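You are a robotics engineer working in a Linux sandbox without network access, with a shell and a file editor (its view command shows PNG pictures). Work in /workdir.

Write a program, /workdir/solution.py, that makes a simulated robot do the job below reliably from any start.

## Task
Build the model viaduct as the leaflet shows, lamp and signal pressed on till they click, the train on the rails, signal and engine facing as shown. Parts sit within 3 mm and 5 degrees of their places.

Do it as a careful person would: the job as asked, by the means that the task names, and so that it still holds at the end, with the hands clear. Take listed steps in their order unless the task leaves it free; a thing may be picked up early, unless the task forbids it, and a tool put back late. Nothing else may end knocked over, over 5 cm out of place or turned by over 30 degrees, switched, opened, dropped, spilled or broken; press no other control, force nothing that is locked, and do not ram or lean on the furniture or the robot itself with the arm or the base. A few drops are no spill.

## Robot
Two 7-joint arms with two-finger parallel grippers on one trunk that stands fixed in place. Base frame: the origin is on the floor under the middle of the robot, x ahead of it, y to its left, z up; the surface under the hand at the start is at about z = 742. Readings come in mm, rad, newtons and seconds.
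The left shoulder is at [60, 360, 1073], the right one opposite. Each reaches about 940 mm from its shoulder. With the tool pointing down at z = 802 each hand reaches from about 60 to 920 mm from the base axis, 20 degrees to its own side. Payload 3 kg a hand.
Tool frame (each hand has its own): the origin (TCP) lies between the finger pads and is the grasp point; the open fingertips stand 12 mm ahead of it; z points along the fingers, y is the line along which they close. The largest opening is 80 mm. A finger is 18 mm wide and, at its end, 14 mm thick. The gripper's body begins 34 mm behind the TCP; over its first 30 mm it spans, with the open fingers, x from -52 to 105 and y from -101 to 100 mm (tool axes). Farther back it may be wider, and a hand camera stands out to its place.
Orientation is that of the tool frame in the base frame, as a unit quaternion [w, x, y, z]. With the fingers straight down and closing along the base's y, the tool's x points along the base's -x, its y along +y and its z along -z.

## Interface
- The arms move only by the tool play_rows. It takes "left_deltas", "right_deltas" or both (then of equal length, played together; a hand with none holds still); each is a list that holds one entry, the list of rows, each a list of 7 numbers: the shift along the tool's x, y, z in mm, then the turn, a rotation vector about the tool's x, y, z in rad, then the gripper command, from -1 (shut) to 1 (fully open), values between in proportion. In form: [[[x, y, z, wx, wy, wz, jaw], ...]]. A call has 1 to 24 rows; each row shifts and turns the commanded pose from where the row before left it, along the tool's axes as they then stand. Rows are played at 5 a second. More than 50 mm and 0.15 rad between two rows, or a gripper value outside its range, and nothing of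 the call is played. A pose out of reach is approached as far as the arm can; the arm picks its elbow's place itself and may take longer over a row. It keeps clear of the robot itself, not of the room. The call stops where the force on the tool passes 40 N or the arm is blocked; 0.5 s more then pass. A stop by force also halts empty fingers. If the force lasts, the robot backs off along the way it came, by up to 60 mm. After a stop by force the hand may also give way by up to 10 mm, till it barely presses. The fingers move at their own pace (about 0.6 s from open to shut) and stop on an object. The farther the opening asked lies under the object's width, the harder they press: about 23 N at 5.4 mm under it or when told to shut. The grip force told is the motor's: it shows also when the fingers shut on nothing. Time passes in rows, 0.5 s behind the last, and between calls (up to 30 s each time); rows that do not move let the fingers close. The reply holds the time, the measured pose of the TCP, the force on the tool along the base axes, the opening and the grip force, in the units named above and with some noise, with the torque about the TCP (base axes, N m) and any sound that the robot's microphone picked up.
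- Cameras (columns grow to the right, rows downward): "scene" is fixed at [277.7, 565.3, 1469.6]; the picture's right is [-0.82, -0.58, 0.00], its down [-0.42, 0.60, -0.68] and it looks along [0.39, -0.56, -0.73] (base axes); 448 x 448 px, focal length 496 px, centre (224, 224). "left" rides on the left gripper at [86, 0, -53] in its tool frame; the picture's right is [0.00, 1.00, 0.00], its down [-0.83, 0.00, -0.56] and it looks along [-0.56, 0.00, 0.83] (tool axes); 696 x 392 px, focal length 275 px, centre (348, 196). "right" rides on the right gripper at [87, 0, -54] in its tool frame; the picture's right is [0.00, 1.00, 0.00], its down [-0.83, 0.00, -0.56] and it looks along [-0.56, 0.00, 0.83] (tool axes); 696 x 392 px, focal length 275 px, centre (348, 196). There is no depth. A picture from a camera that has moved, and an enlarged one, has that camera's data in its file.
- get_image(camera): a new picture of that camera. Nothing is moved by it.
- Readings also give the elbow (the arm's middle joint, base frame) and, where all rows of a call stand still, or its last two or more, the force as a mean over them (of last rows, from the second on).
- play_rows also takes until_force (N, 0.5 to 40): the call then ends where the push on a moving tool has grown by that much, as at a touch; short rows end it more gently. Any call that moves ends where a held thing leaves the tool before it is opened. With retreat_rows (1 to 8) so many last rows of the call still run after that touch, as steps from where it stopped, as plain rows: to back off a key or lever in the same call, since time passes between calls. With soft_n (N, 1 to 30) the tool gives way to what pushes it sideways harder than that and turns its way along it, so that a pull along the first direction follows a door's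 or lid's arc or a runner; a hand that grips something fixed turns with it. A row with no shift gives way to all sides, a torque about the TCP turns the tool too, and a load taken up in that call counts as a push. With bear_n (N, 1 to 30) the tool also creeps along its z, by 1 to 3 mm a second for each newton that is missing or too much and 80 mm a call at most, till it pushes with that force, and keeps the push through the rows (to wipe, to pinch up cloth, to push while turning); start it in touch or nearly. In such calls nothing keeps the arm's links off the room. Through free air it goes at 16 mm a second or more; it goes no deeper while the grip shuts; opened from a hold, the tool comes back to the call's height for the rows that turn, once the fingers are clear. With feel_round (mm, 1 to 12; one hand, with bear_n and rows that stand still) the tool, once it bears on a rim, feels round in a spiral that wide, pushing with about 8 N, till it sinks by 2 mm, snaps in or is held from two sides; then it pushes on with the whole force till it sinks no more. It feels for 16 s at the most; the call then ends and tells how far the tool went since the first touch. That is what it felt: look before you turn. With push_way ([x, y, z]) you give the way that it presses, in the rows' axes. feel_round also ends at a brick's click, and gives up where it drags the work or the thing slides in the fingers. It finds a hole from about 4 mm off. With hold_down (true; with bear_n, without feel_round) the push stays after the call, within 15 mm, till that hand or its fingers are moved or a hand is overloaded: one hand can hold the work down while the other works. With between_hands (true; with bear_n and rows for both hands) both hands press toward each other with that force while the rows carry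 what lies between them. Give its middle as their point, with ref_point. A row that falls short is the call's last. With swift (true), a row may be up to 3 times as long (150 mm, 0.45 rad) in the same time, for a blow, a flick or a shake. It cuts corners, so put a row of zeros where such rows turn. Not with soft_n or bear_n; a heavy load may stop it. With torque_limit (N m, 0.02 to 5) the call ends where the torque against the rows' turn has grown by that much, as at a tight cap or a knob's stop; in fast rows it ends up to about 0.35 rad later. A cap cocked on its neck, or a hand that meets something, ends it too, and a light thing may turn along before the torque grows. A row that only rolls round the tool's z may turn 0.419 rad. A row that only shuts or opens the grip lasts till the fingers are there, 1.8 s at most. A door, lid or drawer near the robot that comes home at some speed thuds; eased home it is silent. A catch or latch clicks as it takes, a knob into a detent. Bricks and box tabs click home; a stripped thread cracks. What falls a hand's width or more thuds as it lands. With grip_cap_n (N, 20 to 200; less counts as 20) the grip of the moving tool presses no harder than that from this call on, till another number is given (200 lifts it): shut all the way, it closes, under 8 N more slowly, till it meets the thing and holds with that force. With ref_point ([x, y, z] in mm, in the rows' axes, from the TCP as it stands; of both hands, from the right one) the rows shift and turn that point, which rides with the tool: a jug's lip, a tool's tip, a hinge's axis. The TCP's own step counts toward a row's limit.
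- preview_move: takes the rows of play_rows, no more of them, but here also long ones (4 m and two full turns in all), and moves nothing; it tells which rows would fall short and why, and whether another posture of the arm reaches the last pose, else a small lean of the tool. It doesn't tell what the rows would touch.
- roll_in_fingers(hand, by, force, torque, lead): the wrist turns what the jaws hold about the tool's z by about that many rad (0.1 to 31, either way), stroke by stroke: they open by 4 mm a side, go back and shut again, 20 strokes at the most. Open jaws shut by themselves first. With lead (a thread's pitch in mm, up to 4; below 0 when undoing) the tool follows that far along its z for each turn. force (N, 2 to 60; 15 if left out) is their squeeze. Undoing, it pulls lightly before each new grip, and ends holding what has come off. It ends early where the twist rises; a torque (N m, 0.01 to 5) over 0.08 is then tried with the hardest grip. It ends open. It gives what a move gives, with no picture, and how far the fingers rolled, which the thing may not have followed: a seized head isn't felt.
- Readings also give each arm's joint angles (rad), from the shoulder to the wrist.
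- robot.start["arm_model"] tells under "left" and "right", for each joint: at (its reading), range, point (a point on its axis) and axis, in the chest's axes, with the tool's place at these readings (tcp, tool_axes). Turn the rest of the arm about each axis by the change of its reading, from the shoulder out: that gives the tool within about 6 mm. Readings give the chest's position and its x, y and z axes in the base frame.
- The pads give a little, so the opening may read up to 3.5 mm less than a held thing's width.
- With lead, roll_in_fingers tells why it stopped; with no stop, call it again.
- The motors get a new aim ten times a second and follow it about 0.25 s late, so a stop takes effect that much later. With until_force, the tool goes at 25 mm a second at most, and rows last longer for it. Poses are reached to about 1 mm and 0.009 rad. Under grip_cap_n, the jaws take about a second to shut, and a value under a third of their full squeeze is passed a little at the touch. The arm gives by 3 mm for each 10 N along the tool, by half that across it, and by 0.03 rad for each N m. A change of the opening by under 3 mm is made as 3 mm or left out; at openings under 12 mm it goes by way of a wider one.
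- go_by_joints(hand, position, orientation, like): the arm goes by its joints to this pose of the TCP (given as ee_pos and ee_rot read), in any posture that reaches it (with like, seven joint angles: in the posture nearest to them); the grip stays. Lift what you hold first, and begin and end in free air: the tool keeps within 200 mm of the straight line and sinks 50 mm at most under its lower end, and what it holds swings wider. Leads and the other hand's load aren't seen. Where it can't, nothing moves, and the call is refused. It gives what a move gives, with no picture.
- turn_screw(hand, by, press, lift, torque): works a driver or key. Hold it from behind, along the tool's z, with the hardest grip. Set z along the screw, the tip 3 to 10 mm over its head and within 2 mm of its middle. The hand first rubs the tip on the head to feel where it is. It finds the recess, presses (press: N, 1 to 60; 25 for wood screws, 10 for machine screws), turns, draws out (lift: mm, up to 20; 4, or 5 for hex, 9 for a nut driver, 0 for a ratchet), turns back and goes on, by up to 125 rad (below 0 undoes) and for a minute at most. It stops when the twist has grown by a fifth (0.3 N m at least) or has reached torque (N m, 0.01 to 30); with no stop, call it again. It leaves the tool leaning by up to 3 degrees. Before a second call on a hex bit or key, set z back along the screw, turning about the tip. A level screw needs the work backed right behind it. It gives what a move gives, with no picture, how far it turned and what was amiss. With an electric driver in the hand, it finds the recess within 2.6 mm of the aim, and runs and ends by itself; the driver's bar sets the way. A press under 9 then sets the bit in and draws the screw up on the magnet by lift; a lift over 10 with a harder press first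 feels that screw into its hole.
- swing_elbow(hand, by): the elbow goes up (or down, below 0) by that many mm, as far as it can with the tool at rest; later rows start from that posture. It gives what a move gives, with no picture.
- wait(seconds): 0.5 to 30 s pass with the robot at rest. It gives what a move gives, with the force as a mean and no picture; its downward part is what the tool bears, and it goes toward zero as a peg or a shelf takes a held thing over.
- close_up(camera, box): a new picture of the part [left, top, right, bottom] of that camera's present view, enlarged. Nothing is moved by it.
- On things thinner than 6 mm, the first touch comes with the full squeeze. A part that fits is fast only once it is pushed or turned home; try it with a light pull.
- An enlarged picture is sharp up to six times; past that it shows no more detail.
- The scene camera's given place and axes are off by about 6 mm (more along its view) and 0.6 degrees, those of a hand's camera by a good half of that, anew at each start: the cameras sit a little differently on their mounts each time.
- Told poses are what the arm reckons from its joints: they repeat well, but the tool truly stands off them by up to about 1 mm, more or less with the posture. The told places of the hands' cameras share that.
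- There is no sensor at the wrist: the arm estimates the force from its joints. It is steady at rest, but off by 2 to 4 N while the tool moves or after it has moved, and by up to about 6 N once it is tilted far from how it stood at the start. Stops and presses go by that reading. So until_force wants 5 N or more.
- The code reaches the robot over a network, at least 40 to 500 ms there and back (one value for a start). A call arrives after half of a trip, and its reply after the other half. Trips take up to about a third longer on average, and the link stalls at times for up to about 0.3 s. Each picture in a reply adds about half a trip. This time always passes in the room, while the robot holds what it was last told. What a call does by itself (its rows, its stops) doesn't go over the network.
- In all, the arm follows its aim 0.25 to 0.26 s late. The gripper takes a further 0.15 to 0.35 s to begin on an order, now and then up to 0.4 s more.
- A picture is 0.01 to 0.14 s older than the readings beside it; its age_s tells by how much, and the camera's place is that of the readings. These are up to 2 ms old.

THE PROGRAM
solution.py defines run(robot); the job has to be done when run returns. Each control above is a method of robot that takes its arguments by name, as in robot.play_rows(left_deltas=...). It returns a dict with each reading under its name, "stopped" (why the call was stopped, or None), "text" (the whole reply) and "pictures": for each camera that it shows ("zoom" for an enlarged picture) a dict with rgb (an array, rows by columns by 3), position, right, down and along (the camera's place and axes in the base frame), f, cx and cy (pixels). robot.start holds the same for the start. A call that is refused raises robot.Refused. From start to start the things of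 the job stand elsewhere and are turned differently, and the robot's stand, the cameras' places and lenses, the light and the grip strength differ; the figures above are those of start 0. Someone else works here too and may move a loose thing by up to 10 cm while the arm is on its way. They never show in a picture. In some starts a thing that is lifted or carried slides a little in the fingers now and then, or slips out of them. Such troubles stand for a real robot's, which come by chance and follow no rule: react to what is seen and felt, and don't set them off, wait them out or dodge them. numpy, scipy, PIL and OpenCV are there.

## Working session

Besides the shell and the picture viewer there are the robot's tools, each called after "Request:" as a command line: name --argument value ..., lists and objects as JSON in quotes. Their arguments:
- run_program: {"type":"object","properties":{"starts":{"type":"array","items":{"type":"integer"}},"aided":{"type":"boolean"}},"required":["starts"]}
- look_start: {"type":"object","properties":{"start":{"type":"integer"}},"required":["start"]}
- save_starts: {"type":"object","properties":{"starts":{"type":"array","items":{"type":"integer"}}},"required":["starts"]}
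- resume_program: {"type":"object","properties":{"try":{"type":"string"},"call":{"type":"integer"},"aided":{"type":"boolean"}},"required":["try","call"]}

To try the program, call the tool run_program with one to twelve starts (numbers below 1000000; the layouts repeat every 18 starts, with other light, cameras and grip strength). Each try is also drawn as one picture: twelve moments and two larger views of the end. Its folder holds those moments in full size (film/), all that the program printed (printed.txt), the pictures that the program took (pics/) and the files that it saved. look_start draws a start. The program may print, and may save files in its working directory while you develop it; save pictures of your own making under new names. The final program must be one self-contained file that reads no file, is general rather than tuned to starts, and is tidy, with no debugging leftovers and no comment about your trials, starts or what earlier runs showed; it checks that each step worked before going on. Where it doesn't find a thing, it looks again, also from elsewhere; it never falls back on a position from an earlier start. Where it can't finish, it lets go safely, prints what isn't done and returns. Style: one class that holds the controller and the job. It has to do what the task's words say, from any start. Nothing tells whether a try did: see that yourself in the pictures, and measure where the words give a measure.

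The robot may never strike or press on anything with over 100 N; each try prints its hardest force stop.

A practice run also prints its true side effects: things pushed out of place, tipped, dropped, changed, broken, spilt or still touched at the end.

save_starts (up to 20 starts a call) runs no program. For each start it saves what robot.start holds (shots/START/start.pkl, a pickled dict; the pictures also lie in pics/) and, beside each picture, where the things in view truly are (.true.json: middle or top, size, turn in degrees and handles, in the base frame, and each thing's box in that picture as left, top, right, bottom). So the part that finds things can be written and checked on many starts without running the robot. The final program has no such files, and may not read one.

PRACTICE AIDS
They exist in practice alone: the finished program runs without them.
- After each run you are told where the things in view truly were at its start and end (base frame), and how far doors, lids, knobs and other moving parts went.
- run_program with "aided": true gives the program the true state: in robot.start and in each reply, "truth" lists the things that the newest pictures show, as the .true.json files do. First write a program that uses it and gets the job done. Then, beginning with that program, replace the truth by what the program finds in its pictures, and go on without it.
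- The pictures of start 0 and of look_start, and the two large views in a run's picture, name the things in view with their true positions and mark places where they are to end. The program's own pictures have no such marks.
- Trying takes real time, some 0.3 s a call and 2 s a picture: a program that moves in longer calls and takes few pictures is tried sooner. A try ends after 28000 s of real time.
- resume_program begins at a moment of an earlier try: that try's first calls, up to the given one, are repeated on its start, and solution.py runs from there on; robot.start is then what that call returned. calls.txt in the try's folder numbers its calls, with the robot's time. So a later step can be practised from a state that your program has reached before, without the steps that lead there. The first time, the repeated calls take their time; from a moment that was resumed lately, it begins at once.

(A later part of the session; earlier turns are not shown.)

```bash
cd /workdir; cat src/60_job.py | sed -n 680,920p | cut -c1-220
```

```text
        return plan

    def grip(self, hand, part, grasp, target):
        """Shuts the fingers at a grasp's pose; gives the load that they then hold."""
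        self.set_jaws(hand, 0)
        if abs(self.gap(hand) + 1 - grasp.width) > 3.5:
            self.phantoms.append((part.kind, apply(target @ inverse(grasp.taking), part.kind.centre)))
            raise RuntimeError(f'the fingers missed the {part.kind.name}')
        off_centre = twist_between(pose(), inverse(self.tool(hand)) @ target) * (1, 0, 1, 0, 1, 0)
        return SimpleNamespace(part=part, width=grasp.width, opening=grasp.opening,
                               offset=twisted(inverse(grasp.frame), off_centre, np.zeros(3)))

    def look_at_load(self, hand, around=()):
        """Measures the held part; gives the picture, in which that part now counts as blocking the view."""
        load = self.load[hand]
        view = self.look(hand, np.vstack([apply(self.tool(hand) @ load.offset, load.part.kind.corners), *around]))
        self.measure_load(hand, view)
        view.blockers.append((load.part.kind, view.tool @ load.offset))
        return view

    def release(self, hand):
        self.set_jaws(hand, self.load[hand].opening)
        load = self.load.pop(hand)
        load.part.frame = self.tool(hand) @ load.offset
        self.back_off(hand)

    def set_down(self, hand, frame):
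        """Leaves the held part on the table."""
        load = self.load[hand]
        self.go(hand, shifted(frame @ inverse(load.offset), 25 * Z))
        self.look_at_load(hand)
        target = frame @ inverse(load.offset)
        if angle_between(target, self.aim[hand]) > 12:
            raise RuntimeError(f'the {load.part.kind.name} has swung round in the fingers')
        self.move(hand, shifted(target, 9 * Z))
        self.feel_toward(hand, shifted(target, -7 * Z), 5, 1.5, slack=10)
        wide = min(80, load.opening + 24)
        if crowding(target, wide, self.cloud()) < 2 and height_over_table(fingers(wide), target) > 2:
            load.opening = wide
        self.release(hand)
        load.part.frame = shifted(load.part.frame, (frame[2, 3] - load.part.frame[2, 3]) * Z)

    def hand_over(self, plan):
        """Passes the held part to the other hand."""
        giver, taker = plan.hand, other_hand(plan.hand)
        load = self.load[giver]
        self.go(giver, plan.meeting @ inverse(load.offset))
        self.look_at_load(giver)
        target = self.tool(giver) @ load.offset @ plan.second.frame
        self.set_jaws(taker, plan.second.opening)
        self.travel(taker, target @ pose(-60 * Z))
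        self.move(taker, target)
        taken = self.grip(taker, load.part, plan.second, target)
        self.set_jaws(giver, load.opening)
        self.load = {taker: taken}
        self.play(giver, line(self.aim[giver], self.aim[giver] @ pose(-60 * Z), 10))

    def line_up(self, hand, slot, twin, views, height):
        """Brings the held part to a height just over its slot; gives the poses of the part and the tool that seat it."""
        load = self.load[hand]
        goal = self.base.frame @ slot.place @ twin
        for _ in range(4):
            target = shifted(goal @ inverse(load.offset), height * Z)
            if angle_between(target, self.aim[hand]) > 6:
                self.rise(hand, 20)
                self.go(hand, shifted(target, 12 * Z))
            self.move(hand, shifted(target, max(0, self.aim[hand][2, 3] - target[2, 3] - 8) * Z), target)
            view = self.look_at_load(hand, [apply(goal, slot.kind.corners) + spread for spread in 25 * np.r_[[X, Y, -X, -Y, -Z]]])
            held = view.tool @ load.offset
            goal = self.measure_model([*views, view], slot) @ twin
            if slot.kind.name == 'lamp':
                goal = upright_like(goal, held)
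            miss = apply(shifted(goal, height * Z), slot.kind.corners) - apply(held, slot.kind.corners)
            note('miss', np.abs(miss).max(0)) #D
            if np.linalg.norm(miss * (1, 1, 0.5), axis=1).max() < 2.5:
                return goal, goal @ inverse(held) @ self.aim[hand]
        raise RuntimeError(f'the {slot.kind.name} will not line up')

    def seat(self, hand, slot, target, height):
        """Lowers the held part into its slot from a height at which it is clear of the model; tells whether it went in."""
        self.move(hand, shifted(target, (height - 1.5) * Z))
        if slot.kind.name in POSTS:
            return self.press_on(hand, target)
        return self.feel_toward(hand, shifted(target, -2.5 * Z), 7, 1.5, slack=4.5)

    def build_in(self, hand, slot, twin):
        """Carries the held part to its slot, seats it and lets go."""
        load, cloud = self.load[hand], self.cloud()
        goal = self.base.frame @ slot.place @ twin
        height = next((rise for rise in range(11, 60, 2) if gap_between(slot.kind, shifted(goal, rise * Z), cloud, 4) >= 4), 60)
        over = shifted(goal @ inverse(load.offset), (height + 18) * Z)
        beside = [shifted(over, side * 55 * over[:3, 1]) for side in (1, -1)]
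        beside.sort(key=lambda tool: np.linalg.norm(tool[:2, 3] - (60, 360 * SIDE[hand])))
        self.go(hand, next((tool for tool in beside if self.way_to(hand, tool, 10)), over))
        views = [self.look_at_load(hand, [apply(goal, 1.5 * slot.kind.corners) - 40 * Z])]
        self.go(hand, shifted(self.measure_model(views, slot) @ twin @ inverse(load.offset), (height + 12) * Z))
        for _ in range(3):
            goal, target = self.line_up(hand, slot, twin, views, height)
            if self.seat(hand, slot, target, height):
                load.part.pressed = slot.kind.name in POSTS
                self.release(hand)
                return self.check_built_in(hand, slot, load.part, goal)
            self.rise(hand, height)
        raise RuntimeError(f'the {slot.kind.name} does not go in')

    def press_on(self, hand, target):
        """Presses a post that has found its stud harder and harder; tells whether it clicked home.

        The studs stand outside the deck's supports, so the push is kept leaning toward the model's middle.
        """
        self.clicked = False
        if not self.feel_toward(hand, shifted(target, -3 * Z), 6, 1.2, slack=8.5):
            return False
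        inward = -self.base.frame[:3, 1]
        touch, start, lean = self.tool(hand)[:3, 3], self.aim[hand], np.zeros(3)
        for depth in range(4, 30, 3):
            if self.clicked or np.linalg.norm(self.reading[hand + '_force']) > 33:
                break
            lean += 0.7 * (touch + 0.4 * inward - self.tool(hand)[:3, 3]) * (1, 1, 0) + 0.4 * inward
            lean *= min(1, 0.4 * depth / np.linalg.norm(lean))
            self.feel_toward(hand, shifted(start, lean - depth * Z), 25, 1.2)
            note('press', depth, lean, (self.tool(hand)[:3, 3] - touch) @ self.base.frame[:3, :3]) #D
        self.play(hand, line(self.aim[hand], at_height(start, self.tool(hand)[2, 3] - 0.5), 4))
        note('pressed', self.clicked, self.tool(hand)[2, 3] - target[2, 3]) #D
        return self.clicked

    def check_built_in(self, hand, slot, part, goal):
        view = self.look(hand, apply(goal, 1.6 * slot.kind.corners - 0.6 * slot.kind.centre))
        if not self.seen_seated([view], part, slot, goal):
            self.lose(part)
            raise RuntimeError(f'the {slot.kind.name} does not sit right')
        self.enter(part, slot)

    # ------------------------------------------------------------ the job

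    def advance(self, slot):
        """Moves a part into the slot, or a stage nearer to it."""
        goal = self.base.frame @ slot.place
        for part in self.loose(slot.kind):
            if sits_at(part.kind, part.frame, goal) and part.pressed == (part.kind.name in POSTS):
                return self.enter(part, slot)
            if part.pressed and np.linalg.norm(part.frame[:3, 3] - goal[:3, 3]) < 6:
                raise RuntimeError(f'the {part.kind.name} has clicked on askew')
        plan = self.take(self.next_move(slot))
        plan.part.early_moves += plan.early
        self.rise(plan.hand, 25)
        if plan.meeting is not None:
            self.hand_over(plan)
            self.set_down(other_hand(plan.hand), plan.end)
        elif plan.twin is None:
            self.set_down(plan.hand, plan.end)
        else:
            self.build_in(plan.hand, slot, plan.twin)

    def inspect(self):
        """Looks the model over from both ends."""
        for end in (-70, 70):
            point = apply(self.base.frame, (end, 0, 100))
            hand = 'left' if point[1] > self.base.frame[1, 3] else 'right'
            self.review(self.views_from(hand, [(point, heading, 25, 230) for heading in (-35, 35)], 1.3))

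    def put_away(self, hand):
        """Gets rid of the held part on a free spot: lying as it can rest if possible, else just as it hangs."""
        load = self.load[hand]
        kind, cloud, jaws = load.part.kind, self.cloud(), fingers(load.opening)
        grasp, spots = SimpleNamespace(frame=inverse(load.offset), opening=load.opening), self.free_spots(kind, cloud)
        stages = [stage for spot in spots for stage in stages_at(spot, kind, self.tool(hand) @ load.offset, cloud)]
        costs = [grasp_costs([self.arms[hand]], kind, stage, [grasp], cloud)[0, 0] for stage in stages]
        targets = [stages[i] @ grasp.frame for i in np.argsort(costs)[:12] if np.isfinite(costs[i])]
        for spot, heading in product(spots, (0, 45, -45, 90, -90)):
            tool = pose(spot, turn(Z, heading) @ turn(Y, 180))
            targets.append(shifted(tool, -min(height_over_table(kind, tool @ load.offset), height_over_table(jaws, tool)) * Z))
        target = next((target for target in targets if self.way_to(hand, shifted(target, 12 * Z))), targets[0])
        self.go(hand, shifted(target, 45 * Z))
        spare = min(height_over_table(form, target) for form in (HAND_BODY, jaws))
        self.feel_toward(hand, shifted(target, -min(spare, 20) * Z), 6, 3)
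        self.release(hand)
        self.lose(load.part)

    def withdraw(self):
        """Frees the hands from whatever they touch or hold."""
        for hand in HANDS:
            if hand not in self.load and self.opening[hand] == 0:
                self.set_jaws(hand, min(80, self.gap(hand) + 9))
            if hand in self.load:
                self.rise(hand, 25)
                self.put_away(hand)
            elif self.aim[hand][2, 3] < TABLE_Z + 200:
                self.back_off(hand)

    def recover(self, spot, swing):
        """Clears up after a mishap at a spot, and looks how things stand now."""
        self.withdraw()
        if all(part.last_seen is None for part in self.lost()):
            self.look_around(spot, swing)

    def build(self):
        """Works on the first empty slot till there is none; after a mishap it clears up and looks again first."""
        spot = inspected = None
        for _ in range(90):
            number = next((slot.number for slot in self.slots if not slot.part), len(self.slots))
            swing = 25 * self.mishaps[number] - 25
            try:
                note_state(self) if spot is None else 0 #D
                if spot is not None:
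                    self.recover(spot, swing)
                    spot = None
                elif number in (len(self.slots) - len(TRAIN), len(self.slots)) and number != inspected:
                    self.inspect()
                    inspected = number if all(slot.part for slot in self.slots[:number]) else None
                elif number == len(self.slots):
                    return
                elif any(part.kind is self.slots[number].kind or part.last_seen is not None for part in self.lost()):
                    self.look_for_lost(swing)
                else:
                    self.advance(self.slots[number])
            except (RuntimeError, self.robot.Refused) as mishap:
                note('MISHAP', mishap) #D
                self.mishaps[number] += 1
                spot = min((self.tool(hand)[:3, 3] for hand in HANDS), key=lambda position: position[2])
                if self.mishaps[number] > 7:
                    raise
        raise RuntimeError('the work gets no further')

    def run(self):
        try:
            self.survey()
            self.build()
        except (RuntimeError, self.robot.Refused) as mishap:
            missing = ', '.join(slot.kind.name for slot in self.slots if not slot.part)
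            print(f'Gave up: {mishap}. Not built in: {missing or "nothing, but the last check is not done"}.')
        for step in (self.withdraw, self.withdraw, *(partial(self.park, hand) for hand in HANDS)):
            try:
                step()
            except (RuntimeError, self.robot.Refused) as mishap:
                print(f'Could not clear the hands away: {mishap}.')


def run(robot):
    ViaductBuilder(robot).run()
```

```bash
cd /workdir; cat src/30_fit.py; cat src/35_find.py | sed -n 1,200p
```

```text
# ---------------------------------------------------------------- fitting a shape to pictures

def project(view, points):
    """Pixel (array) coordinates of the points, and their depth."""
    local = (points - view.camera[:3, 3]) @ view.camera[:3, :3]
    depth = np.maximum(local[..., 2], 1e-3)
    return local[..., :2] / depth[..., None] * view.f + view.centre, depth


def in_picture(view, pixels, margin=0):
    size = np.array(view.image.shape[1::-1]) - 1
    return ((pixels > margin) & (pixels < size - margin)).all(-1)


def log_light(rgb):
    return np.log(rgb.astype(np.float32) + 25)


def lookup(image, pixels):
    grid = pixels.reshape(len(pixels), -1, 2).astype(np.float32)
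    values = cv2.remap(image, grid, None, cv2.INTER_LINEAR, borderMode=cv2.BORDER_REPLICATE)
    return values.reshape(pixels.shape[:-1] + image.shape[2:])


def unblocked(view, points, bodies):
    """Which points the view sees past the given (shape, pose) pairs and past the hand's own parts."""
    eye = view.camera[:3, 3]
    free = np.ones(len(points), bool)
    rays = unit(points - eye)
    for form, frame in [*bodies, *view.blockers]:
        middle = apply(frame, form.centre) - eye
        near = free & (np.linalg.norm(np.cross(rays, middle), axis=1) < form.radius)
        if near.any():
            back = inverse(frame)
            free[near] = ~hidden(form.planes, apply(back, points[near]), apply(back, eye))
    return free


def trace_edges(view, form, frame, others, reach, width):
    """Looks across each visible edge piece, 'reach' mm to both sides, for colour steps 'width' mm wide.

    Gives per piece its step strength at evenly spaced offsets, and how a move of the shape shifts it.
    """
    edges = form.edges
    points = apply(frame, edges.points)
    half = edges.half @ frame[:3, :3].T
    ray = unit(points - view.camera[:3, 3])
    facing = np.einsum('nkj,nj->nk', edges.normals, ray @ frame[:3, :3]) < 0
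    weight = np.where(facing.all(1), edges.crisp, facing.any(1))
    across = np.cross(half, ray)
    weight = weight * np.minimum(np.linalg.norm(across, axis=1), 2.0)
    pixels, depth = project(view, points)
    keep = np.flatnonzero((weight > 0.1) & in_picture(view, pixels, 4) & (depth > 20))
    keep = keep[unblocked(view, points[keep], [*((member, frame @ place) for member, place in form.members), *others])]
    if len(keep) == 0:
        return None
    points, half, across, pixels = points[keep], half[keep], unit(across[keep]), pixels[keep]
    pixel_size = np.median(depth[keep]) / view.f
    step = max(0.7 * pixel_size, width / 3)
    wide = max(2, round(width / step))
    count = max(4, round(reach / step))
    offsets = np.arange(-count - wide, count + wide + 1) * step
    along = (project(view, points + half)[0] - pixels)[:, None, None]
    sideways = (project(view, points + across)[0] - pixels)[:, None, None]
    grid = pixels[:, None, None] + offsets[:, None, None] * sideways + np.linspace(-1, 1, 7)[:, None] * along
    profile = log_light(lookup(view.image, grid)).mean(2)
    kernel = np.sin(np.linspace(-np.pi, np.pi, 2 * wide + 3))[1:-1]
    change = ndimage.correlate1d(profile, kernel / kernel.clip(0).sum(), axis=1)[:, wide:-wide]
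    brighter = change.mean(2, keepdims=True)
    strength = np.sqrt(brighter[..., 0] ** 2 + 3 * ((change - brighter) ** 2).sum(2))
    lever = points - apply(frame, form.centre)
    return SimpleNamespace(strength=strength, offsets=offsets[wide:-wide], step=step, weight=weight[keep],
                           jacobian=np.hstack([across, np.cross(lever, across)]), index=keep, pixels=pixels)


def trace_all(views, form, frame, others, reach, width):
    traces = [trace_edges(view, form, frame, others, reach, width) for view in views]
    return [trace for trace in traces if trace is not None]


def nearest_steps(trace, expected, spread):
    """Per edge piece the offset of the best colour step near the expected one, and how far to trust it."""
    s = trace.strength
    peak = (s[:, 1:-1] >= s[:, :-2]) & (s[:, 1:-1] > s[:, 2:])
    bend = np.minimum(s[:, :-2] - 2 * s[:, 1:-1] + s[:, 2:], -1e-6)
    where = trace.offsets[1:-1] + trace.step * (0.5 * (s[:, :-2] - s[:, 2:]) / bend).clip(-0.5, 0.5)
    clear = s[:, 1:-1] ** 2 / (s[:, 1:-1] ** 2 + 0.07 ** 2)
    nearness = 1 / (1 + ((where - expected[:, None]) / spread) ** 2) ** 2
    best = (peak * clear * nearness * s[:, 1:-1] ** 0.3).argmax(1)
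    rows = np.arange(len(s))
    return where[rows, best], (peak * clear * nearness)[rows, best]


def slide_to_edges(views, form, frame, others, moves, reach):
    """Tries all combinations of the moves (twists at their largest) and keeps the one that suits the edges best."""
    traces = trace_all(views, form, frame, others, 1.6 * reach, max(0.6, reach / 5))
    if not traces:
        return frame
    twists = np.array(list(product(np.linspace(-1, 1, 15), repeat=len(moves)))) @ moves
    score = 0
    for trace in traces:
        clear = trace.strength / (trace.strength + 0.12)
        clear -= clear.mean(1, keepdims=True)
        column = np.rint((twists @ trace.jacobian.T - trace.offsets[0]) / trace.step).astype(int)
        score = score + clear[np.arange(len(clear)), column.clip(0, clear.shape[1] - 1)] @ trace.weight
    return twisted(frame, twists[np.argmax(score)], apply(frame, form.centre))


def share_found(form, traces, found):
    """The share of the edges that were found; those of each direction count, so that a few long lines won't do."""
    weight = np.concatenate([trace.weight for trace in traces])
    direction = np.abs(form.edges.half[np.concatenate([trace.index for trace in traces])]).argmax(1)
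    amount = np.bincount(direction, weight)
    share = (np.bincount(direction, weight * found) + 2 * np.average(found, weights=weight)) / (amount + 2)
    return np.exp(np.average(np.log(share + 0.01), weights=amount ** 0.35))


def snap_to_edges(views, form, frame, others, stiffness, prior=None, spreads=(1.0, 0.5, 0.25)):
    """Least squares fit of the pose to the edges; 'stiffness' (6 x 6) ties it to the prior pose.

    Gives the pose, the share of the edges that were found, and the information matrix of the fit.
    """
    prior = frame if prior is None else prior
    support, information = 0.0, np.zeros((6, 6))
    for spread in spreads:
        traces = trace_all(views, form, frame, others, 3 * spread, 0.6 * spread)
        if not traces:
            break
        centre = apply(frame, form.centre)
        drift = np.r_[centre - apply(prior, form.centre), rotation_between(prior, frame)]
        twist = np.zeros(6)
        for _ in range(5):
            information, pull, found = np.zeros((6, 6)), np.zeros(6), []
            for trace in traces:
                noise = max(spread, 1.2 * trace.step)
                where, trust = nearest_steps(trace, trace.jacobian @ twist, noise)
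                weighted = trace.jacobian.T * (trust * trace.weight) / (4 * noise ** 2)
                information += weighted @ trace.jacobian
                pull += weighted @ where
                found.append(np.minimum(1, 2.5 * trust))
            twist = np.linalg.solve(information + stiffness, pull - stiffness @ drift)
        frame = twisted(frame, twist, centre)
        support = share_found(form, traces, np.concatenate(found))
    return frame, support, information


def stiffness_of(shifts, degrees, axes=np.eye(3)):
    """Inverse covariance of a pose known to within the given shifts and turns along the given axes."""
    both = np.kron(np.eye(2), axes)
    return both @ np.diag(np.r_[shifts, np.radians(degrees)] ** -2.0) @ both.T


def sureness_of(support, colour, showing=1.0):
    """How sure a fit is, 0 to 1, from the share of its edges that were found, its colours, and how much of it shows."""
    return support ** 2 * colour ** 0.5 * min(1.0, 0.4 + showing)


def fit_in_hand(view, kind, frame, others, reach):
    """Fits a part that may have slid or swung between the pads by 'reach' mm; gives its pose and how sure that is."""
    axes = view.tool[:3, :3]
    if reach:
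        swing = min(reach / kind.radius, 0.3) * axes[:, 1]
        lever = apply(frame, kind.centre) - view.tool[:3, 3]
        moves = np.array([np.r_[reach * axes[:, 0], 0, 0, 0], np.r_[reach * axes[:, 2], 0, 0, 0], np.r_[np.cross(swing, lever), swing]])
        frame = slide_to_edges([view], kind, frame, others, moves, reach)
    stiffness = stiffness_of((3, 1, 3) if reach else (1.5, 1, 0.4), (1, 4, 1), axes)
    if kind.name in POSTS:
        spin = np.r_[0, 0, 0, frame[:3, 2]]
        stiffness = np.linalg.inv(np.linalg.inv(stiffness) + np.radians(3) ** 2 * np.outer(spin, spin))
    frame, support, _ = snap_to_edges([view], kind, frame, others, stiffness)
    return frame, sureness_of(support, *colour_match([view], kind, frame, others))
# ---------------------------------------------------------------- finding things in pictures

# Brightness, red over green and green over blue (logarithms, against the grey mat), then the leeway of each.
PAINTS = {
    'baize': (-0.1, -0.4, 0.14, 0.45, 0.15, 0.1),
    'ballast': (0.05, 0.08, 0.09, 0.55, 0.12, 0.11), 'black': (-0.6, 0.08, 0.04, 0.5, 0.12, 0.12),
    'brass': (0.05, 0.17, 0.8, 0.45, 0.12, 0.3), 'brick': (-0.35, 0.6, 0.27, 0.45, 0.24, 0.15),
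    'cream': (0.45, 0.06, 0.19, 0.45, 0.07, 0.08), 'dark green': (-0.45, -0.24, 0.16, 0.38, 0.13, 0.11),
    'door': (-0.55, -0.12, -0.04, 0.4, 0.16, 0.1), 'earth': (-0.3, 0.2, 0.27, 0.45, 0.12, 0.2),
    'glass': (0.42, 0.06, 0.42, 0.45, 0.11, 0.2), 'grass': (-0.04, -0.12, 0.75, 0.4, 0.1, 0.22),
    'green': (-0.35, -0.5, 0.5, 0.45, 0.18, 0.18), 'load': (-0.3, 0.2, 0.6, 0.9, 0.12, 0.7),
    'mat': (-0.03, 0.0, 0.0, 0.35, 0.06, 0.05), 'paper': (0.55, 0.02, 0.04, 0.5, 0.08, 0.09),
    'red': (-0.25, 0.72, 0.25, 0.4, 0.25, 0.22), 'scarlet': (-0.1, 0.95, 0.12, 0.45, 0.35, 0.15),
    'slate': (-0.25, -0.01, -0.04, 0.4, 0.08, 0.06), 'steel': (0.5, 0.0, 0.03, 0.45, 0.08, 0.08),
    'stone': (0.35, 0.13, 0.33, 0.45, 0.09, 0.15), 'wall': (0.1, 0.09, 0.14, 0.5, 0.1, 0.12),
    'water': (-0.05, -0.4, -0.07, 0.45, 0.15, 0.1), 'white': (0.55, 0.04, 0.11, 0.36, 0.08, 0.09),
    'wood': (0.45, 0.15, 0.28, 0.35, 0.07, 0.1), 'yellow': (-0.05, 0.27, 1.05, 0.5, 0.12, 0.3),
}
MAT_COLOUR = np.array([4.73, 0.10, 0.04], np.float32)
SHADOW_TINT = np.array([1, -0.12, -0.1], np.float32)
CELL = 2.0
MAT_SIZE = np.array([330, 760])
LEAFLET_WIDTH = 420
# The marks that tell which way round a nearly symmetric part lies: their paint, and points on them.
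MARKS = {'base': ('cream', [(-70 + x, -44 + y, 10) for x in (-8, 0, 8) for y in (-4, 4)]),
         'deck': ('brass', [(x, 21.5, z) for x in (-103, 103) for z in (18, 20, 21.5)])}
SLEEPERS = [(x, 0, 9) for x in range(-96, 97, 6)]


def tones(image):
    return np.stack([image.mean(-1), image[..., 0] - image[..., 1], image[..., 1] - image[..., 2]], -1)


def packed(colours):
    return np.rint(80 * colours + 110).clip(0, 255).astype(np.uint8)


def unpacked(colours):
    return (colours.astype(np.float32) - 110) / 80


def likeness(colours, paint, shade=0.0, shadow=0.0):
    """How well colours suit a paint, 0 to 1, on a face that should be 'shade' and may be 'shadow' darker than a top."""
    spec = np.array(PAINTS[paint], np.float32)
    miss = colours - spec[:3]
    miss[..., 0] += shade
    miss -= miss[..., :1].clip(-np.reshape(shadow, (-1, 1)), 0) * SHADOW_TINT
    return 1 / (1 + ((miss / spec[3:]) ** 2).sum(-1) ** 2 / 4)


def told_camera(picture):
    axes = np.column_stack([picture['right'], picture['down'], picture['along']])
    return pose(picture['position'], Rotation.from_matrix(axes).as_matrix())


def make_view(picture, camera, tool, gap):
    """A hand's picture made ready for use: with its colours balanced on the grey mat, and the fingers masked."""
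    image = np.ascontiguousarray(picture['rgb'], np.uint8)
    colours = tones(cv2.GaussianBlur(log_light(image), (0, 0), 1.0)) - MAT_COLOUR
    sparse = colours[::4, ::4].reshape(-1, 3)
    grey = sparse[(np.abs(sparse) < (0.4, 0.08, 0.07)).all(1)]
    if len(grey) > 0.1 * len(sparse):
        colours -= np.median(grey, axis=0)
    view = SimpleNamespace(image=image, colours=packed(colours), camera=camera, tool=tool, f=picture['f'],
                           centre=np.array([picture['cx'], picture['cy']]) - 0.5,
                           blockers=[(fingers(round(gap), 1.0), tool)], mask=np.full(image.shape[:2], 255, np.uint8))
    return masked(view, view.blockers)


def masked(view, bodies):
    """The view without the pixels that the (shape, pose) pairs cover."""
    mask = view.mask.copy()
    for form, frame in bodies:
        for s in form.solids:
            outline = cv2.convexHull(project(view, apply(frame, s.points))[0].clip(-2e4, 2e4).astype(np.int32))
            cv2.fillConvexPoly(mask, outline, 0)
    return SimpleNamespace(**{**vars(view), 'mask': mask})


def plan_layer(views, area, z):
    """The pictures laid on the level plane at height z over area (x0, y0, x1, y1), in cells, rows along x.

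    Gives the mean colour, the mean direction of edges (as cosine and sine of twice their normal's angle)
    and the number of pictures that show each cell.
    """
    rows, columns = int((area[2] - area[0]) / CELL), int((area[3] - area[1]) / CELL)
    colours, edges = np.zeros((rows, columns, 3), np.float32), np.zeros((rows, columns, 2), np.float32)
    count = np.zeros((rows, columns, 1), np.float32)
    fine = CELL / 2
    for view in views:
        origin = np.array([area[0] - fine / 2, area[1] - fine / 2, z]) - view.camera[:3, 3]
        lens = np.array([[view.f, 0, view.centre[0]], [0, view.f, view.centre[1]], [0, 0, 1]])
        warp = lens @ view.camera[:3, :3].T @ np.column_stack([fine * Y, fine * X, origin])
        flat, seen = (cv2.warpPerspective(image, warp, (2 * columns, 2 * rows), flags=cv2.INTER_LINEAR | cv2.WARP_INVERSE_MAP)
                      for image in (view.colours, view.mask))
        seen = cv2.erode((seen == 255).astype(np.uint8), np.ones((5, 5), np.uint8))
        left, top, width, height = cv2.boundingRect(seen[::2, ::2].copy())
        if width == 0:
            continue
        cells, crop = np.s_[top:top + height, left:left + width], np.s_[2 * top:2 * (top + height), 2 * left:2 * (left + width)]
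        flat = cv2.GaussianBlur(unpacked(flat[crop]), (0, 0), 0.7)
        dx, dy = (cv2.Sobel(flat, cv2.CV_32F, a, b, scale=0.25) for a, b in ((0, 1), (1, 0)))
        xx, xy, yy = (np.einsum('ijk,ijk->ij', a, b) for a, b in ((dx, dx), (dx, dy), (dy, dy)))
        direction = np.dstack([xx - yy, 2 * xy]) / (xx + yy + 0.14 ** 2)[..., None]
        weight = seen[crop][::2, ::2, None]
        colours[cells] += weight * flat[::2, ::2]
        edges[cells] += weight * cv2.GaussianBlur(direction, (0, 0), 1.1)[::2, ::2]
        count[cells] += weight
    return colours / np.maximum(count, 1), edges / np.maximum(count, 1), count[..., 0]


def look_from_above(kind, rest):
    """A few surface points with their paint, and edge points with their direction, that show from above."""
    back = inverse(rest)
    eye = apply(back, 5000 * Z)
    up = back[:3, 2]
    faces, edges = kind.faces, kind.edges
    spots = np.flatnonzero((faces.normals @ up > 0.5) & (faces.points @ up + rest[2, 3] < 100))
    for slant in (X, -X, Y, -Y):
        spots = spots[~hidden(kind.planes, faces.points[spots], apply(back, 5000 * Z + 1200 * slant))]
    tops = (edges.normals @ up > 0.2).sum(1)
    flat = np.abs(unit(edges.half) @ up) < 0.9
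    lines = np.flatnonzero(flat & ((tops == 1) | (tops == 2) & (edges.crisp == 1)) & (edges.points @ up + rest[2, 3] < 100))
    lines = lines[~hidden(kind.planes, edges.points[lines], eye)]
    random = np.random.default_rng(0)
    spots = random.permutation(spots)[:40]
    length = np.linalg.norm(edges.half[lines], axis=1)
    lines = random.choice(lines, min(len(lines), 70), replace=False, p=length / length.sum())
    points, along = edges.points[lines], edges.half[lines]
    if kind.name == 'track' and rest[2, 2] > 0.9:
        points, along = np.vstack([points[:40], SLEEPERS]), np.vstack([along[:40], [Y] * len(SLEEPERS)])
    along = along @ rest[:3, :3].T
    return apply(rest, faces.points[spots]), faces.paints[spots], apply(rest, points), np.arctan2(along[:, 1], along[:, 0]) + np.pi / 2


def likely_poses(layer, area, kind, rest, level, taken, count, depth):
    """The best matches (score, pose), seen from above, of a kind lying in one way on a top at height 'level'."""
    spots, paints, lines, normals = look_from_above(kind, rest)
    reach = np.linalg.norm(np.vstack([spots, lines])[:, :2], axis=1).max()
    pad = int(reach / CELL) + 2
    maps = {}

    def padded(z, paint):
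        key = (4 * round((level + z) / 4), paint)
        if key not in maps:
            colours, edges, seen = layer(key[0])
            image = edges if paint is None else np.where(seen > 0, likeness(colours, paint), 0.5)[..., None]
            maps[key] = np.pad(image.transpose(2, 0, 1), ((0, 0), (pad, pad), (pad, pad))).astype(np.float32)
        return maps[key]

    rows, columns = layer(4 * round(level / 4))[2].shape
    best, best_yaw = np.zeros((rows, columns), np.float32), np.zeros((rows, columns))
    for yaw in np.linspace(0, 360, 4 * int(np.clip(0.55 * reach, 9, 90)), endpoint=False):
        rotation = turn(Z, yaw)[:2, :2] / CELL
        colour, edge = np.zeros_like(best), np.zeros_like(best)
        for (i, j), z, paint in zip(np.rint(spots[:, :2] @ rotation.T).astype(int) + pad, spots[:, 2], paints):
            colour += padded(z, paint)[0, i:i + rows, j:j + columns]
        for (i, j), z, angle in zip(np.rint(lines[:, :2] @ rotation.T).astype(int) + pad, lines[:, 2], 2 * (normals + np.radians(yaw))):
            cosine, sine = padded(z, None)[:, i:i + rows, j:j + columns]
            edge += cv2.addWeighted(cosine, np.cos(angle), sine, np.sin(angle), 0)
        score = edge * colour ** 2
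        best_yaw[score > best] = yaw
        np.maximum(best, score, out=best)
    peaks = np.argwhere((best == ndimage.maximum_filter(best, 9)) & (best > 0))
    peaks = peaks[np.argsort(-best[tuple(peaks.T)])][:10 * count]
    matches = ((best[i, j] / len(lines) / len(spots) ** 2, pose((area[0] + CELL * i, area[1] + CELL * j, level), turn(Z, best_yaw[i, j])) @ rest)
               for i, j in peaks)
    return list(islice((match for match in matches if not overlaps(kind, match[1], taken, depth)), count))


def overlaps(kind, frame, bodies, depth=2.5):
    """Whether the shape reaches into any of the (shape, pose) pairs."""
    points = apply(frame, kind.faces.points[::max(1, len(kind.faces.points) // 150)])
    middle = apply(frame, kind.centre)
    for form, place in bodies:
        if np.linalg.norm(apply(place, form.centre) - middle) < form.radius + kind.radius:
            local = apply(inverse(place), points)
            if (clearance(form.planes, local).min(1) < 0).mean() > 0.04 * depth or clearance(form.planes, local).min() < -depth:
                return True
    return False


def colour_match(views, form, frame, others):
    """How well the visible surface has its paints, 0 to 1, and how much of it the pictures show."""
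    pick = slice(None, None, max(1, len(form.faces.points) // 900))
    points, paints = apply(frame, form.faces.points[pick]), form.faces.paints[pick]
    normals = form.faces.normals[pick] @ frame[:3, :3].T
    suits, showing = {}, 0.0
    for view in views:
        pixels = project(view, points)[0]
        seen = (unit(view.camera[:3, 3] - points) * normals).sum(1) > 0.25
        seen[seen] = ~hidden(form.planes, form.faces.points[pick][seen], apply(inverse(frame), view.camera[:3, 3]))
        possible = seen.sum()
        seen &= in_picture(view, pixels, 2)
        seen[seen] = unblocked(view, points[seen], others)
        showing = max(showing, seen.sum() / max(possible, 1))
        for paint in set(paints[seen]):
            chosen = seen & (paints == paint)
            shade = 0.3 * (1 - normals[chosen, 2].clip(0))
            shadow = (1 - np.linalg.norm(points[chosen] - view.tool[:3, 3], axis=1) / 200).clip(0)
```

```bash
cd /workdir; cat src/35_find.py | sed -n 200,372p; cat d32.py d33.py
```

```text
            shadow = (1 - np.linalg.norm(points[chosen] - view.tool[:3, 3], axis=1) / 200).clip(0)
            suits.setdefault(paint, []).extend(likeness(unpacked(lookup(view.colours, pixels[chosen])), paint, shade, shadow))
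    if not suits:
        return 0.0, 0.0
    means = [np.log(np.mean(values) + 0.03) for values in suits.values()]
    return np.exp(np.average(means, weights=[len(values) ** 0.5 for values in suits.values()])), showing


def level_moves(form, reach):
    return np.array([[reach, 0, 0, 0, 0, 0], [0, reach, 0, 0, 0, 0], [0, 0, 0, 0, 0, min(reach / form.radius, 0.2)]])


def settle(views, kind, frame, others, reach=4.0, loose=1.0):
    """Fits a thing that rests on a top to the pictures; gives its pose and how sure that is, 0 to 1.

    'loose' scales how far its height and lean may give. In being sure, each picture is allowed a small error of its own.
    """
    start = slide_to_edges(views, kind, frame, others, level_moves(kind, reach), reach)
    lean = loose * (1.5 if kind.radius < 70 else 0.6)
    stiffness = stiffness_of((reach, reach, 0.7 * loose), (lean, lean, 1.25 * reach))
    frame, support, _ = snap_to_edges(views, kind, start, others, stiffness, spreads=(1.5, 0.8, 0.4))
    if len(views) < 2:
        return frame, sureness_of(support, *colour_match(views, kind, frame, others))
    verdicts = []
    for view in views:
        own, support, _ = snap_to_edges([view], kind, frame, others, stiffness_of((1, 1, 0.5), (0.5, 0.5, 1)), spreads=(0.8, 0.4))
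        verdicts.append((support, *colour_match([view], kind, own, others)))
    supports, colours, showing = np.array(verdicts).T
    return frame, np.average(sureness_of(supports, colours, showing.max()), weights=showing ** 2 + 1e-6)


def settle_lengthwise(views, kind, frame, others, loose=1.0):
    """As settle, but a long part, whose ends tell little, is tried at several places along its length."""
    frame, sureness = settle(views, kind, frame, others, loose=loose)
    shifts = (-24, -16, -8, 8, 16, 24) if kind.radius > 70 and sureness > 0.15 else ()
    tries = [settle(views, kind, frame @ pose(shift * X), others, loose=loose) for shift in shifts]
    best = max(tries, key=lambda item: item[1], default=(frame, sureness))
    return best if best[1] > sureness + 0.1 else (frame, sureness)


def settle_seated(views, kind, goal, others):
    """As settle, for a part that should sit at a goal: it is taken to be elsewhere only if that fits clearly better."""
    free = settle(views, kind, goal, others, 3, loose=3)
    tied = free if sits_at(kind, free[0], goal) else settle(views, kind, goal, others, 0.8)
    return tied if tied[1] > 0.75 * free[1] else free


def best_views(views, point, count=3):
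    """The pictures that show a point largest and nearest to their middle."""
    def worth(view):
        pixel, depth = project(view, point)
        edge = min(*pixel, *(np.array(view.image.shape[1::-1]) - pixel))
        return min(edge * depth / view.f, 40) * view.f / depth
    return sorted((view for view in views if worth(view) > 0), key=worth, reverse=True)[:count]


def right_way_round(views, kind, frame):
    """Of a nearly symmetric part's two headings, the one in which its marks show."""
    if kind.name not in MARKS:
        return frame
    paint, marks = MARKS[kind.name]

    def marked(heading):
        total = 0.0
        for view in views:
            pixels = project(view, apply(heading, marks))[0]
            total += likeness(unpacked(lookup(view.colours, pixels)), paint) @ in_picture(view, pixels)
        return total
    return max((frame, frame @ pose(rotation=turn(Z, 180))), key=marked)


def find_mat(layer, area):
    """The grey mat's near, right, far and left edge."""
    colours, _, seen = layer(TABLE_Z)
    grey = np.where(seen > 0, likeness(colours, 'mat') - likeness(colours, 'wood') - likeness(colours, 'baize') - 0.1, 0)
    cover = cv2.matchTemplate(grey.astype(np.float32), np.ones((MAT_SIZE / CELL).astype(int), np.float32), cv2.TM_CCORR)
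    corner = area[:2] + CELL * (np.array(np.unravel_index(cover.argmax(), cover.shape)) - 0.5)
    return np.r_[corner, corner + MAT_SIZE]


def find_leaflets(layer, area, mat):
    """Points all over the leaflets, which stand behind the mats and lean back: the viaduct's and the neighbour's."""
    colours, _, seen = layer(TABLE_Z)
    (top, first), (bottom, last) = ((np.array([[mat[2] + 8, mat[1]], [mat[2] + 20, mat[3]]]) - area[:2]) / CELL).astype(int).clip(0)
    strip = np.s_[top:bottom, first:last]
    covered = np.where(seen[strip] > 0, 1 - likeness(colours[strip], 'wood') + likeness(colours[strip], 'paper'), 1).mean(0)
    right = area[1] + CELL * (first + np.convolve(covered, np.ones(int(LEAFLET_WIDTH / CELL)), 'valid').argmax())
    ys = np.r_[np.arange(right - 12, right + LEAFLET_WIDTH + 16, 8), np.arange(mat[1] - 420, mat[1] - 32, 8)]
    return np.array([(mat[2] + 4 + 0.57 * height, y, TABLE_Z + height) for y in ys for height in range(0, 275, 10)])


def find_strangers(views, known, mat):
    """Points over whatever stands on the neighbour's green mat, to the right of the grey one."""
    area = (mat[0] + 8, mat[1] - 200, mat[2] - 8, mat[1] - 30)
    colours, _, seen = plan_layer([masked(view, known) for view in views], area, TABLE_Z)
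    strange = ndimage.binary_opening((likeness(colours, 'baize') < 0.15) & (seen > 0), iterations=4)
    spots = area[:2] + 3 * CELL * np.argwhere(ndimage.binary_dilation(strange)[::3, ::3])
    return np.array([(x, y, TABLE_Z + height) for x, y in spots for height in (10, 25, 38)]).reshape(-1, 3)


def search(views, layer, area, kind, rests, known, level=TABLE_Z, count=4, loose=1.0):
    """Fair matches of a kind within the area and clear of the known things, as (sureness, kind, pose)."""
    guesses, wanted = [], (18 if kind.radius < 40 else 8) * count // (1 + len(rests) // 2)
    for rest in rests:
        for score, frame in likely_poses(layer, area, kind, rest, level, known, max(3, wanted), 1.5 + loose):
            near = best_views(views, apply(frame, kind.centre))
            for guess in (frame, twisted(frame, np.r_[0, 0, 0, 0, 0, np.pi], apply(frame, kind.centre))):
                if guess is frame or all(angle_between(guess, frame @ twin) > 20 for twin in kind.symmetry):
                    colour, showing = colour_match(near, kind, guess, known)
                    guesses.append((colour * min(1.0, 0.4 + showing) * score ** 0.5, guess, near))
    found = []
    for _, guess, near in sorted(guesses, key=lambda item: -item[0])[:2 * count + len(rests) - 1]:
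        frame, sureness = settle(near, kind, guess, known, loose=loose)
        if loose > 1:
            frame, sureness = settle(near, kind, frame, known, 3, loose)
        if not overlaps(kind, frame, known, 2.5 + loose / 4):
            found.append((sureness, kind, right_way_round(best_views(views, frame[:3, 3], 8), kind, frame)))
    return found


def search_closely(views, kind, spot, known):
    """The best match, as (sureness, pose), of a kind that lies or leans near a spot, on the table or on known things."""
    reach = kind.radius + 45
    area = (*(spot[:2] - reach), *(spot[:2] + reach))
    layer = cache(partial(plan_layer, views, area))
    skins = [apply(frame, form.skin) for form, frame in known]
    beneath = [skin[np.linalg.norm(skin[:, :2] - spot[:2], axis=1) < 25, 2] for skin in skins]
    tops = sorted({TABLE_Z + 8 * round((heights.max() - TABLE_Z) / 8) for heights in beneath if len(heights)})
    best = 0.0, None
    for level, rests in product([TABLE_Z, *tops[-3:]] if views else (), (kind.rests, kind.leanings)):
        for sureness, _, frame in search(views, layer, area, kind, rests, known, level, 2, loose=5):
            flat = height_over_table(kind, frame) < 4 and max(frame[2, :3] @ (rest @ twin)[2, :3] for rest in kind.rests for twin in kind.symmetry) > 0.99
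            propped = gap_between(kind, frame, np.vstack(skins), 6) < 5
            sureness -= 0 if flat else 0.05 if propped else 0.2
            if sureness > best[0]:
                best = sureness, frame
    return best


def sight_base(view, kind, frame, reaches):
    """The base's pose as one picture shows it and the weight (root of the information) of that; None if unclear."""
    if in_picture(view, project(view, apply(frame, kind.edges.points))[0], 10).mean() < 0.4:
        return None
    for reach in reaches:
        frame = slide_to_edges([view], kind, frame, [], np.hstack([view.camera[:3, :3].T * reach, np.zeros((3, 3))]), reach)
        frame = slide_to_edges([view], kind, frame, [], level_moves(kind, reach / 2), reach / 2)
    frame, support, information = snap_to_edges([view], kind, frame, [], stiffness_of((5, 5, 5), (1, 1, 1)), spreads=(2, 1, 0.5, 0.25))
    spread = np.linalg.inv(information + stiffness_of((5, 5, 5), (1, 1, 1))) + np.linalg.inv(stiffness_of((0.3, 0.3, 0.3), (0.06, 0.06, 0.06)))
    return (frame, np.linalg.cholesky(np.linalg.inv(spread)).T) if support > 0.5 else None


def calibrate(views, kind, frame, reaches):
    """How a camera truly sits on its mount, from pictures of the base: the correction, the base's pose, the misfit."""
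    sightings = [(view.camera, *sighting) for view in views if (sighting := sight_base(view, kind, frame, reaches))]
    if len(sightings) < 3:
        return pose(), frame, np.inf

    def poses_of(unknowns):
        return twisted(pose(), unknowns[:6], np.zeros(3)), pose((*unknowns[6:8], TABLE_Z), turn(Z, unknowns[8]))

    def misfit(unknowns):
        mount, base = poses_of(unknowns)
        misses = [unknowns[:6] / (5, 5, 5, 0.01, 0.01, 0.01)]
        for camera, seen, weight in sightings:
            seen = camera @ mount @ inverse(camera) @ seen
            misses.append(weight @ np.r_[apply(seen, kind.centre) - apply(base, kind.centre), rotation_between(base, seen)])
        return np.concatenate(misses)

    guess = np.r_[np.zeros(6), frame[:2, 3], np.degrees(np.arctan2(frame[1, 0], frame[0, 0]))]
    result = least_squares(misfit, guess, loss='soft_l1', x_scale='jac')
    return *poses_of(result.x), np.sqrt(np.mean(result.fun ** 2))
from dev import *
import dev
# replays the seat checks and the inspections of recorded runs
for run in sys.argv[1:]:
    R=load_rec(run); V={r['n']:r for r in R if r['what']=='view'}; out=[]; log=[]
    dev.note_fit=lambda what,v,k,T,s,G: log.append((what,s,(inverse(G)@T)[:3,3],angle_between(T,G)))
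    S=[r['call'] for r in R if r['what']=='state']
    for r in R:
        if r['what']=='built':
            B=restored(run,V[r['n']]['call']-1); k=B.kit[r['name']]; slot=[s for s in B.slots if not s.part][0]
            if slot.kind is not k: continue
            site=[q for q in R if q['what']=='site' and q['n']<r['n']][-1]; B.move_model(site['prior'])
            part=B.loose(k)[0]; part.frame=r['prior']; log.clear()
            try: ok=B.seen_seated([rec_view(R,r['n'])],part,slot,r['prior'])
            except RuntimeError: ok='ERR'
            if ok is not True and ok!=True or len(log)>1 or log[0][1]<.5: out.append(f"v{r['n']}{k.name[:4]} {ok} {log[0][1]:.2f}({r['sure']:.2f}) {log[0][2].round(1)}")
    B=restored(run)
    if len(B.built())==16:
        ns=[n for n in V if V[n]['call']>B.call][:4]
        for pair in (ns[:2],ns[2:]):
            log.clear(); B.review([rec_view(R,n) for n in pair]); b=[l for l in log if l[0]=='built']
            if b: out.append(f"| {len(B.built())} n{len(b)} min{min(l[1] for l in b):.2f} far{max(np.linalg.norm(l[2]) for l in b):.1f} ang{max(l[3] for l in b):.1f}")
    print(run[9:],' '.join(out),flush=True)
from dev import *
import collections
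# how often a part is taken as seated at a goal that is wrong by 4.5 mm
acc=collections.defaultdict(lambda:np.zeros(7)); 
for run in sys.argv[1:]:
    R=load_rec(run); V={r['n']:r for r in R if r['what']=='view'}
    for r in R:
        if r['what']=='built' and r['sure']>.5:
            B=restored(run,V[r['n']]['call']-1); k=B.kit[r['name']]; v=rec_view(R,r['n']); others=[t for t in B.things() if np.linalg.norm(t[1][:3,3]-r['frame'][:3,3])>3]
            res=[]
            for d in (X,-X,Y,-Y,-Z,-1.5*Z):
                G=r['frame']@pose(4.5*d); T,s=settle_seated([v],k,G,others); res.append(s>.32 and sits_at(k,T,G))
            acc[k.name]+=np.r_[1,res]
print({k:v.astype(int).tolist() for k,v in acc.items()})
```

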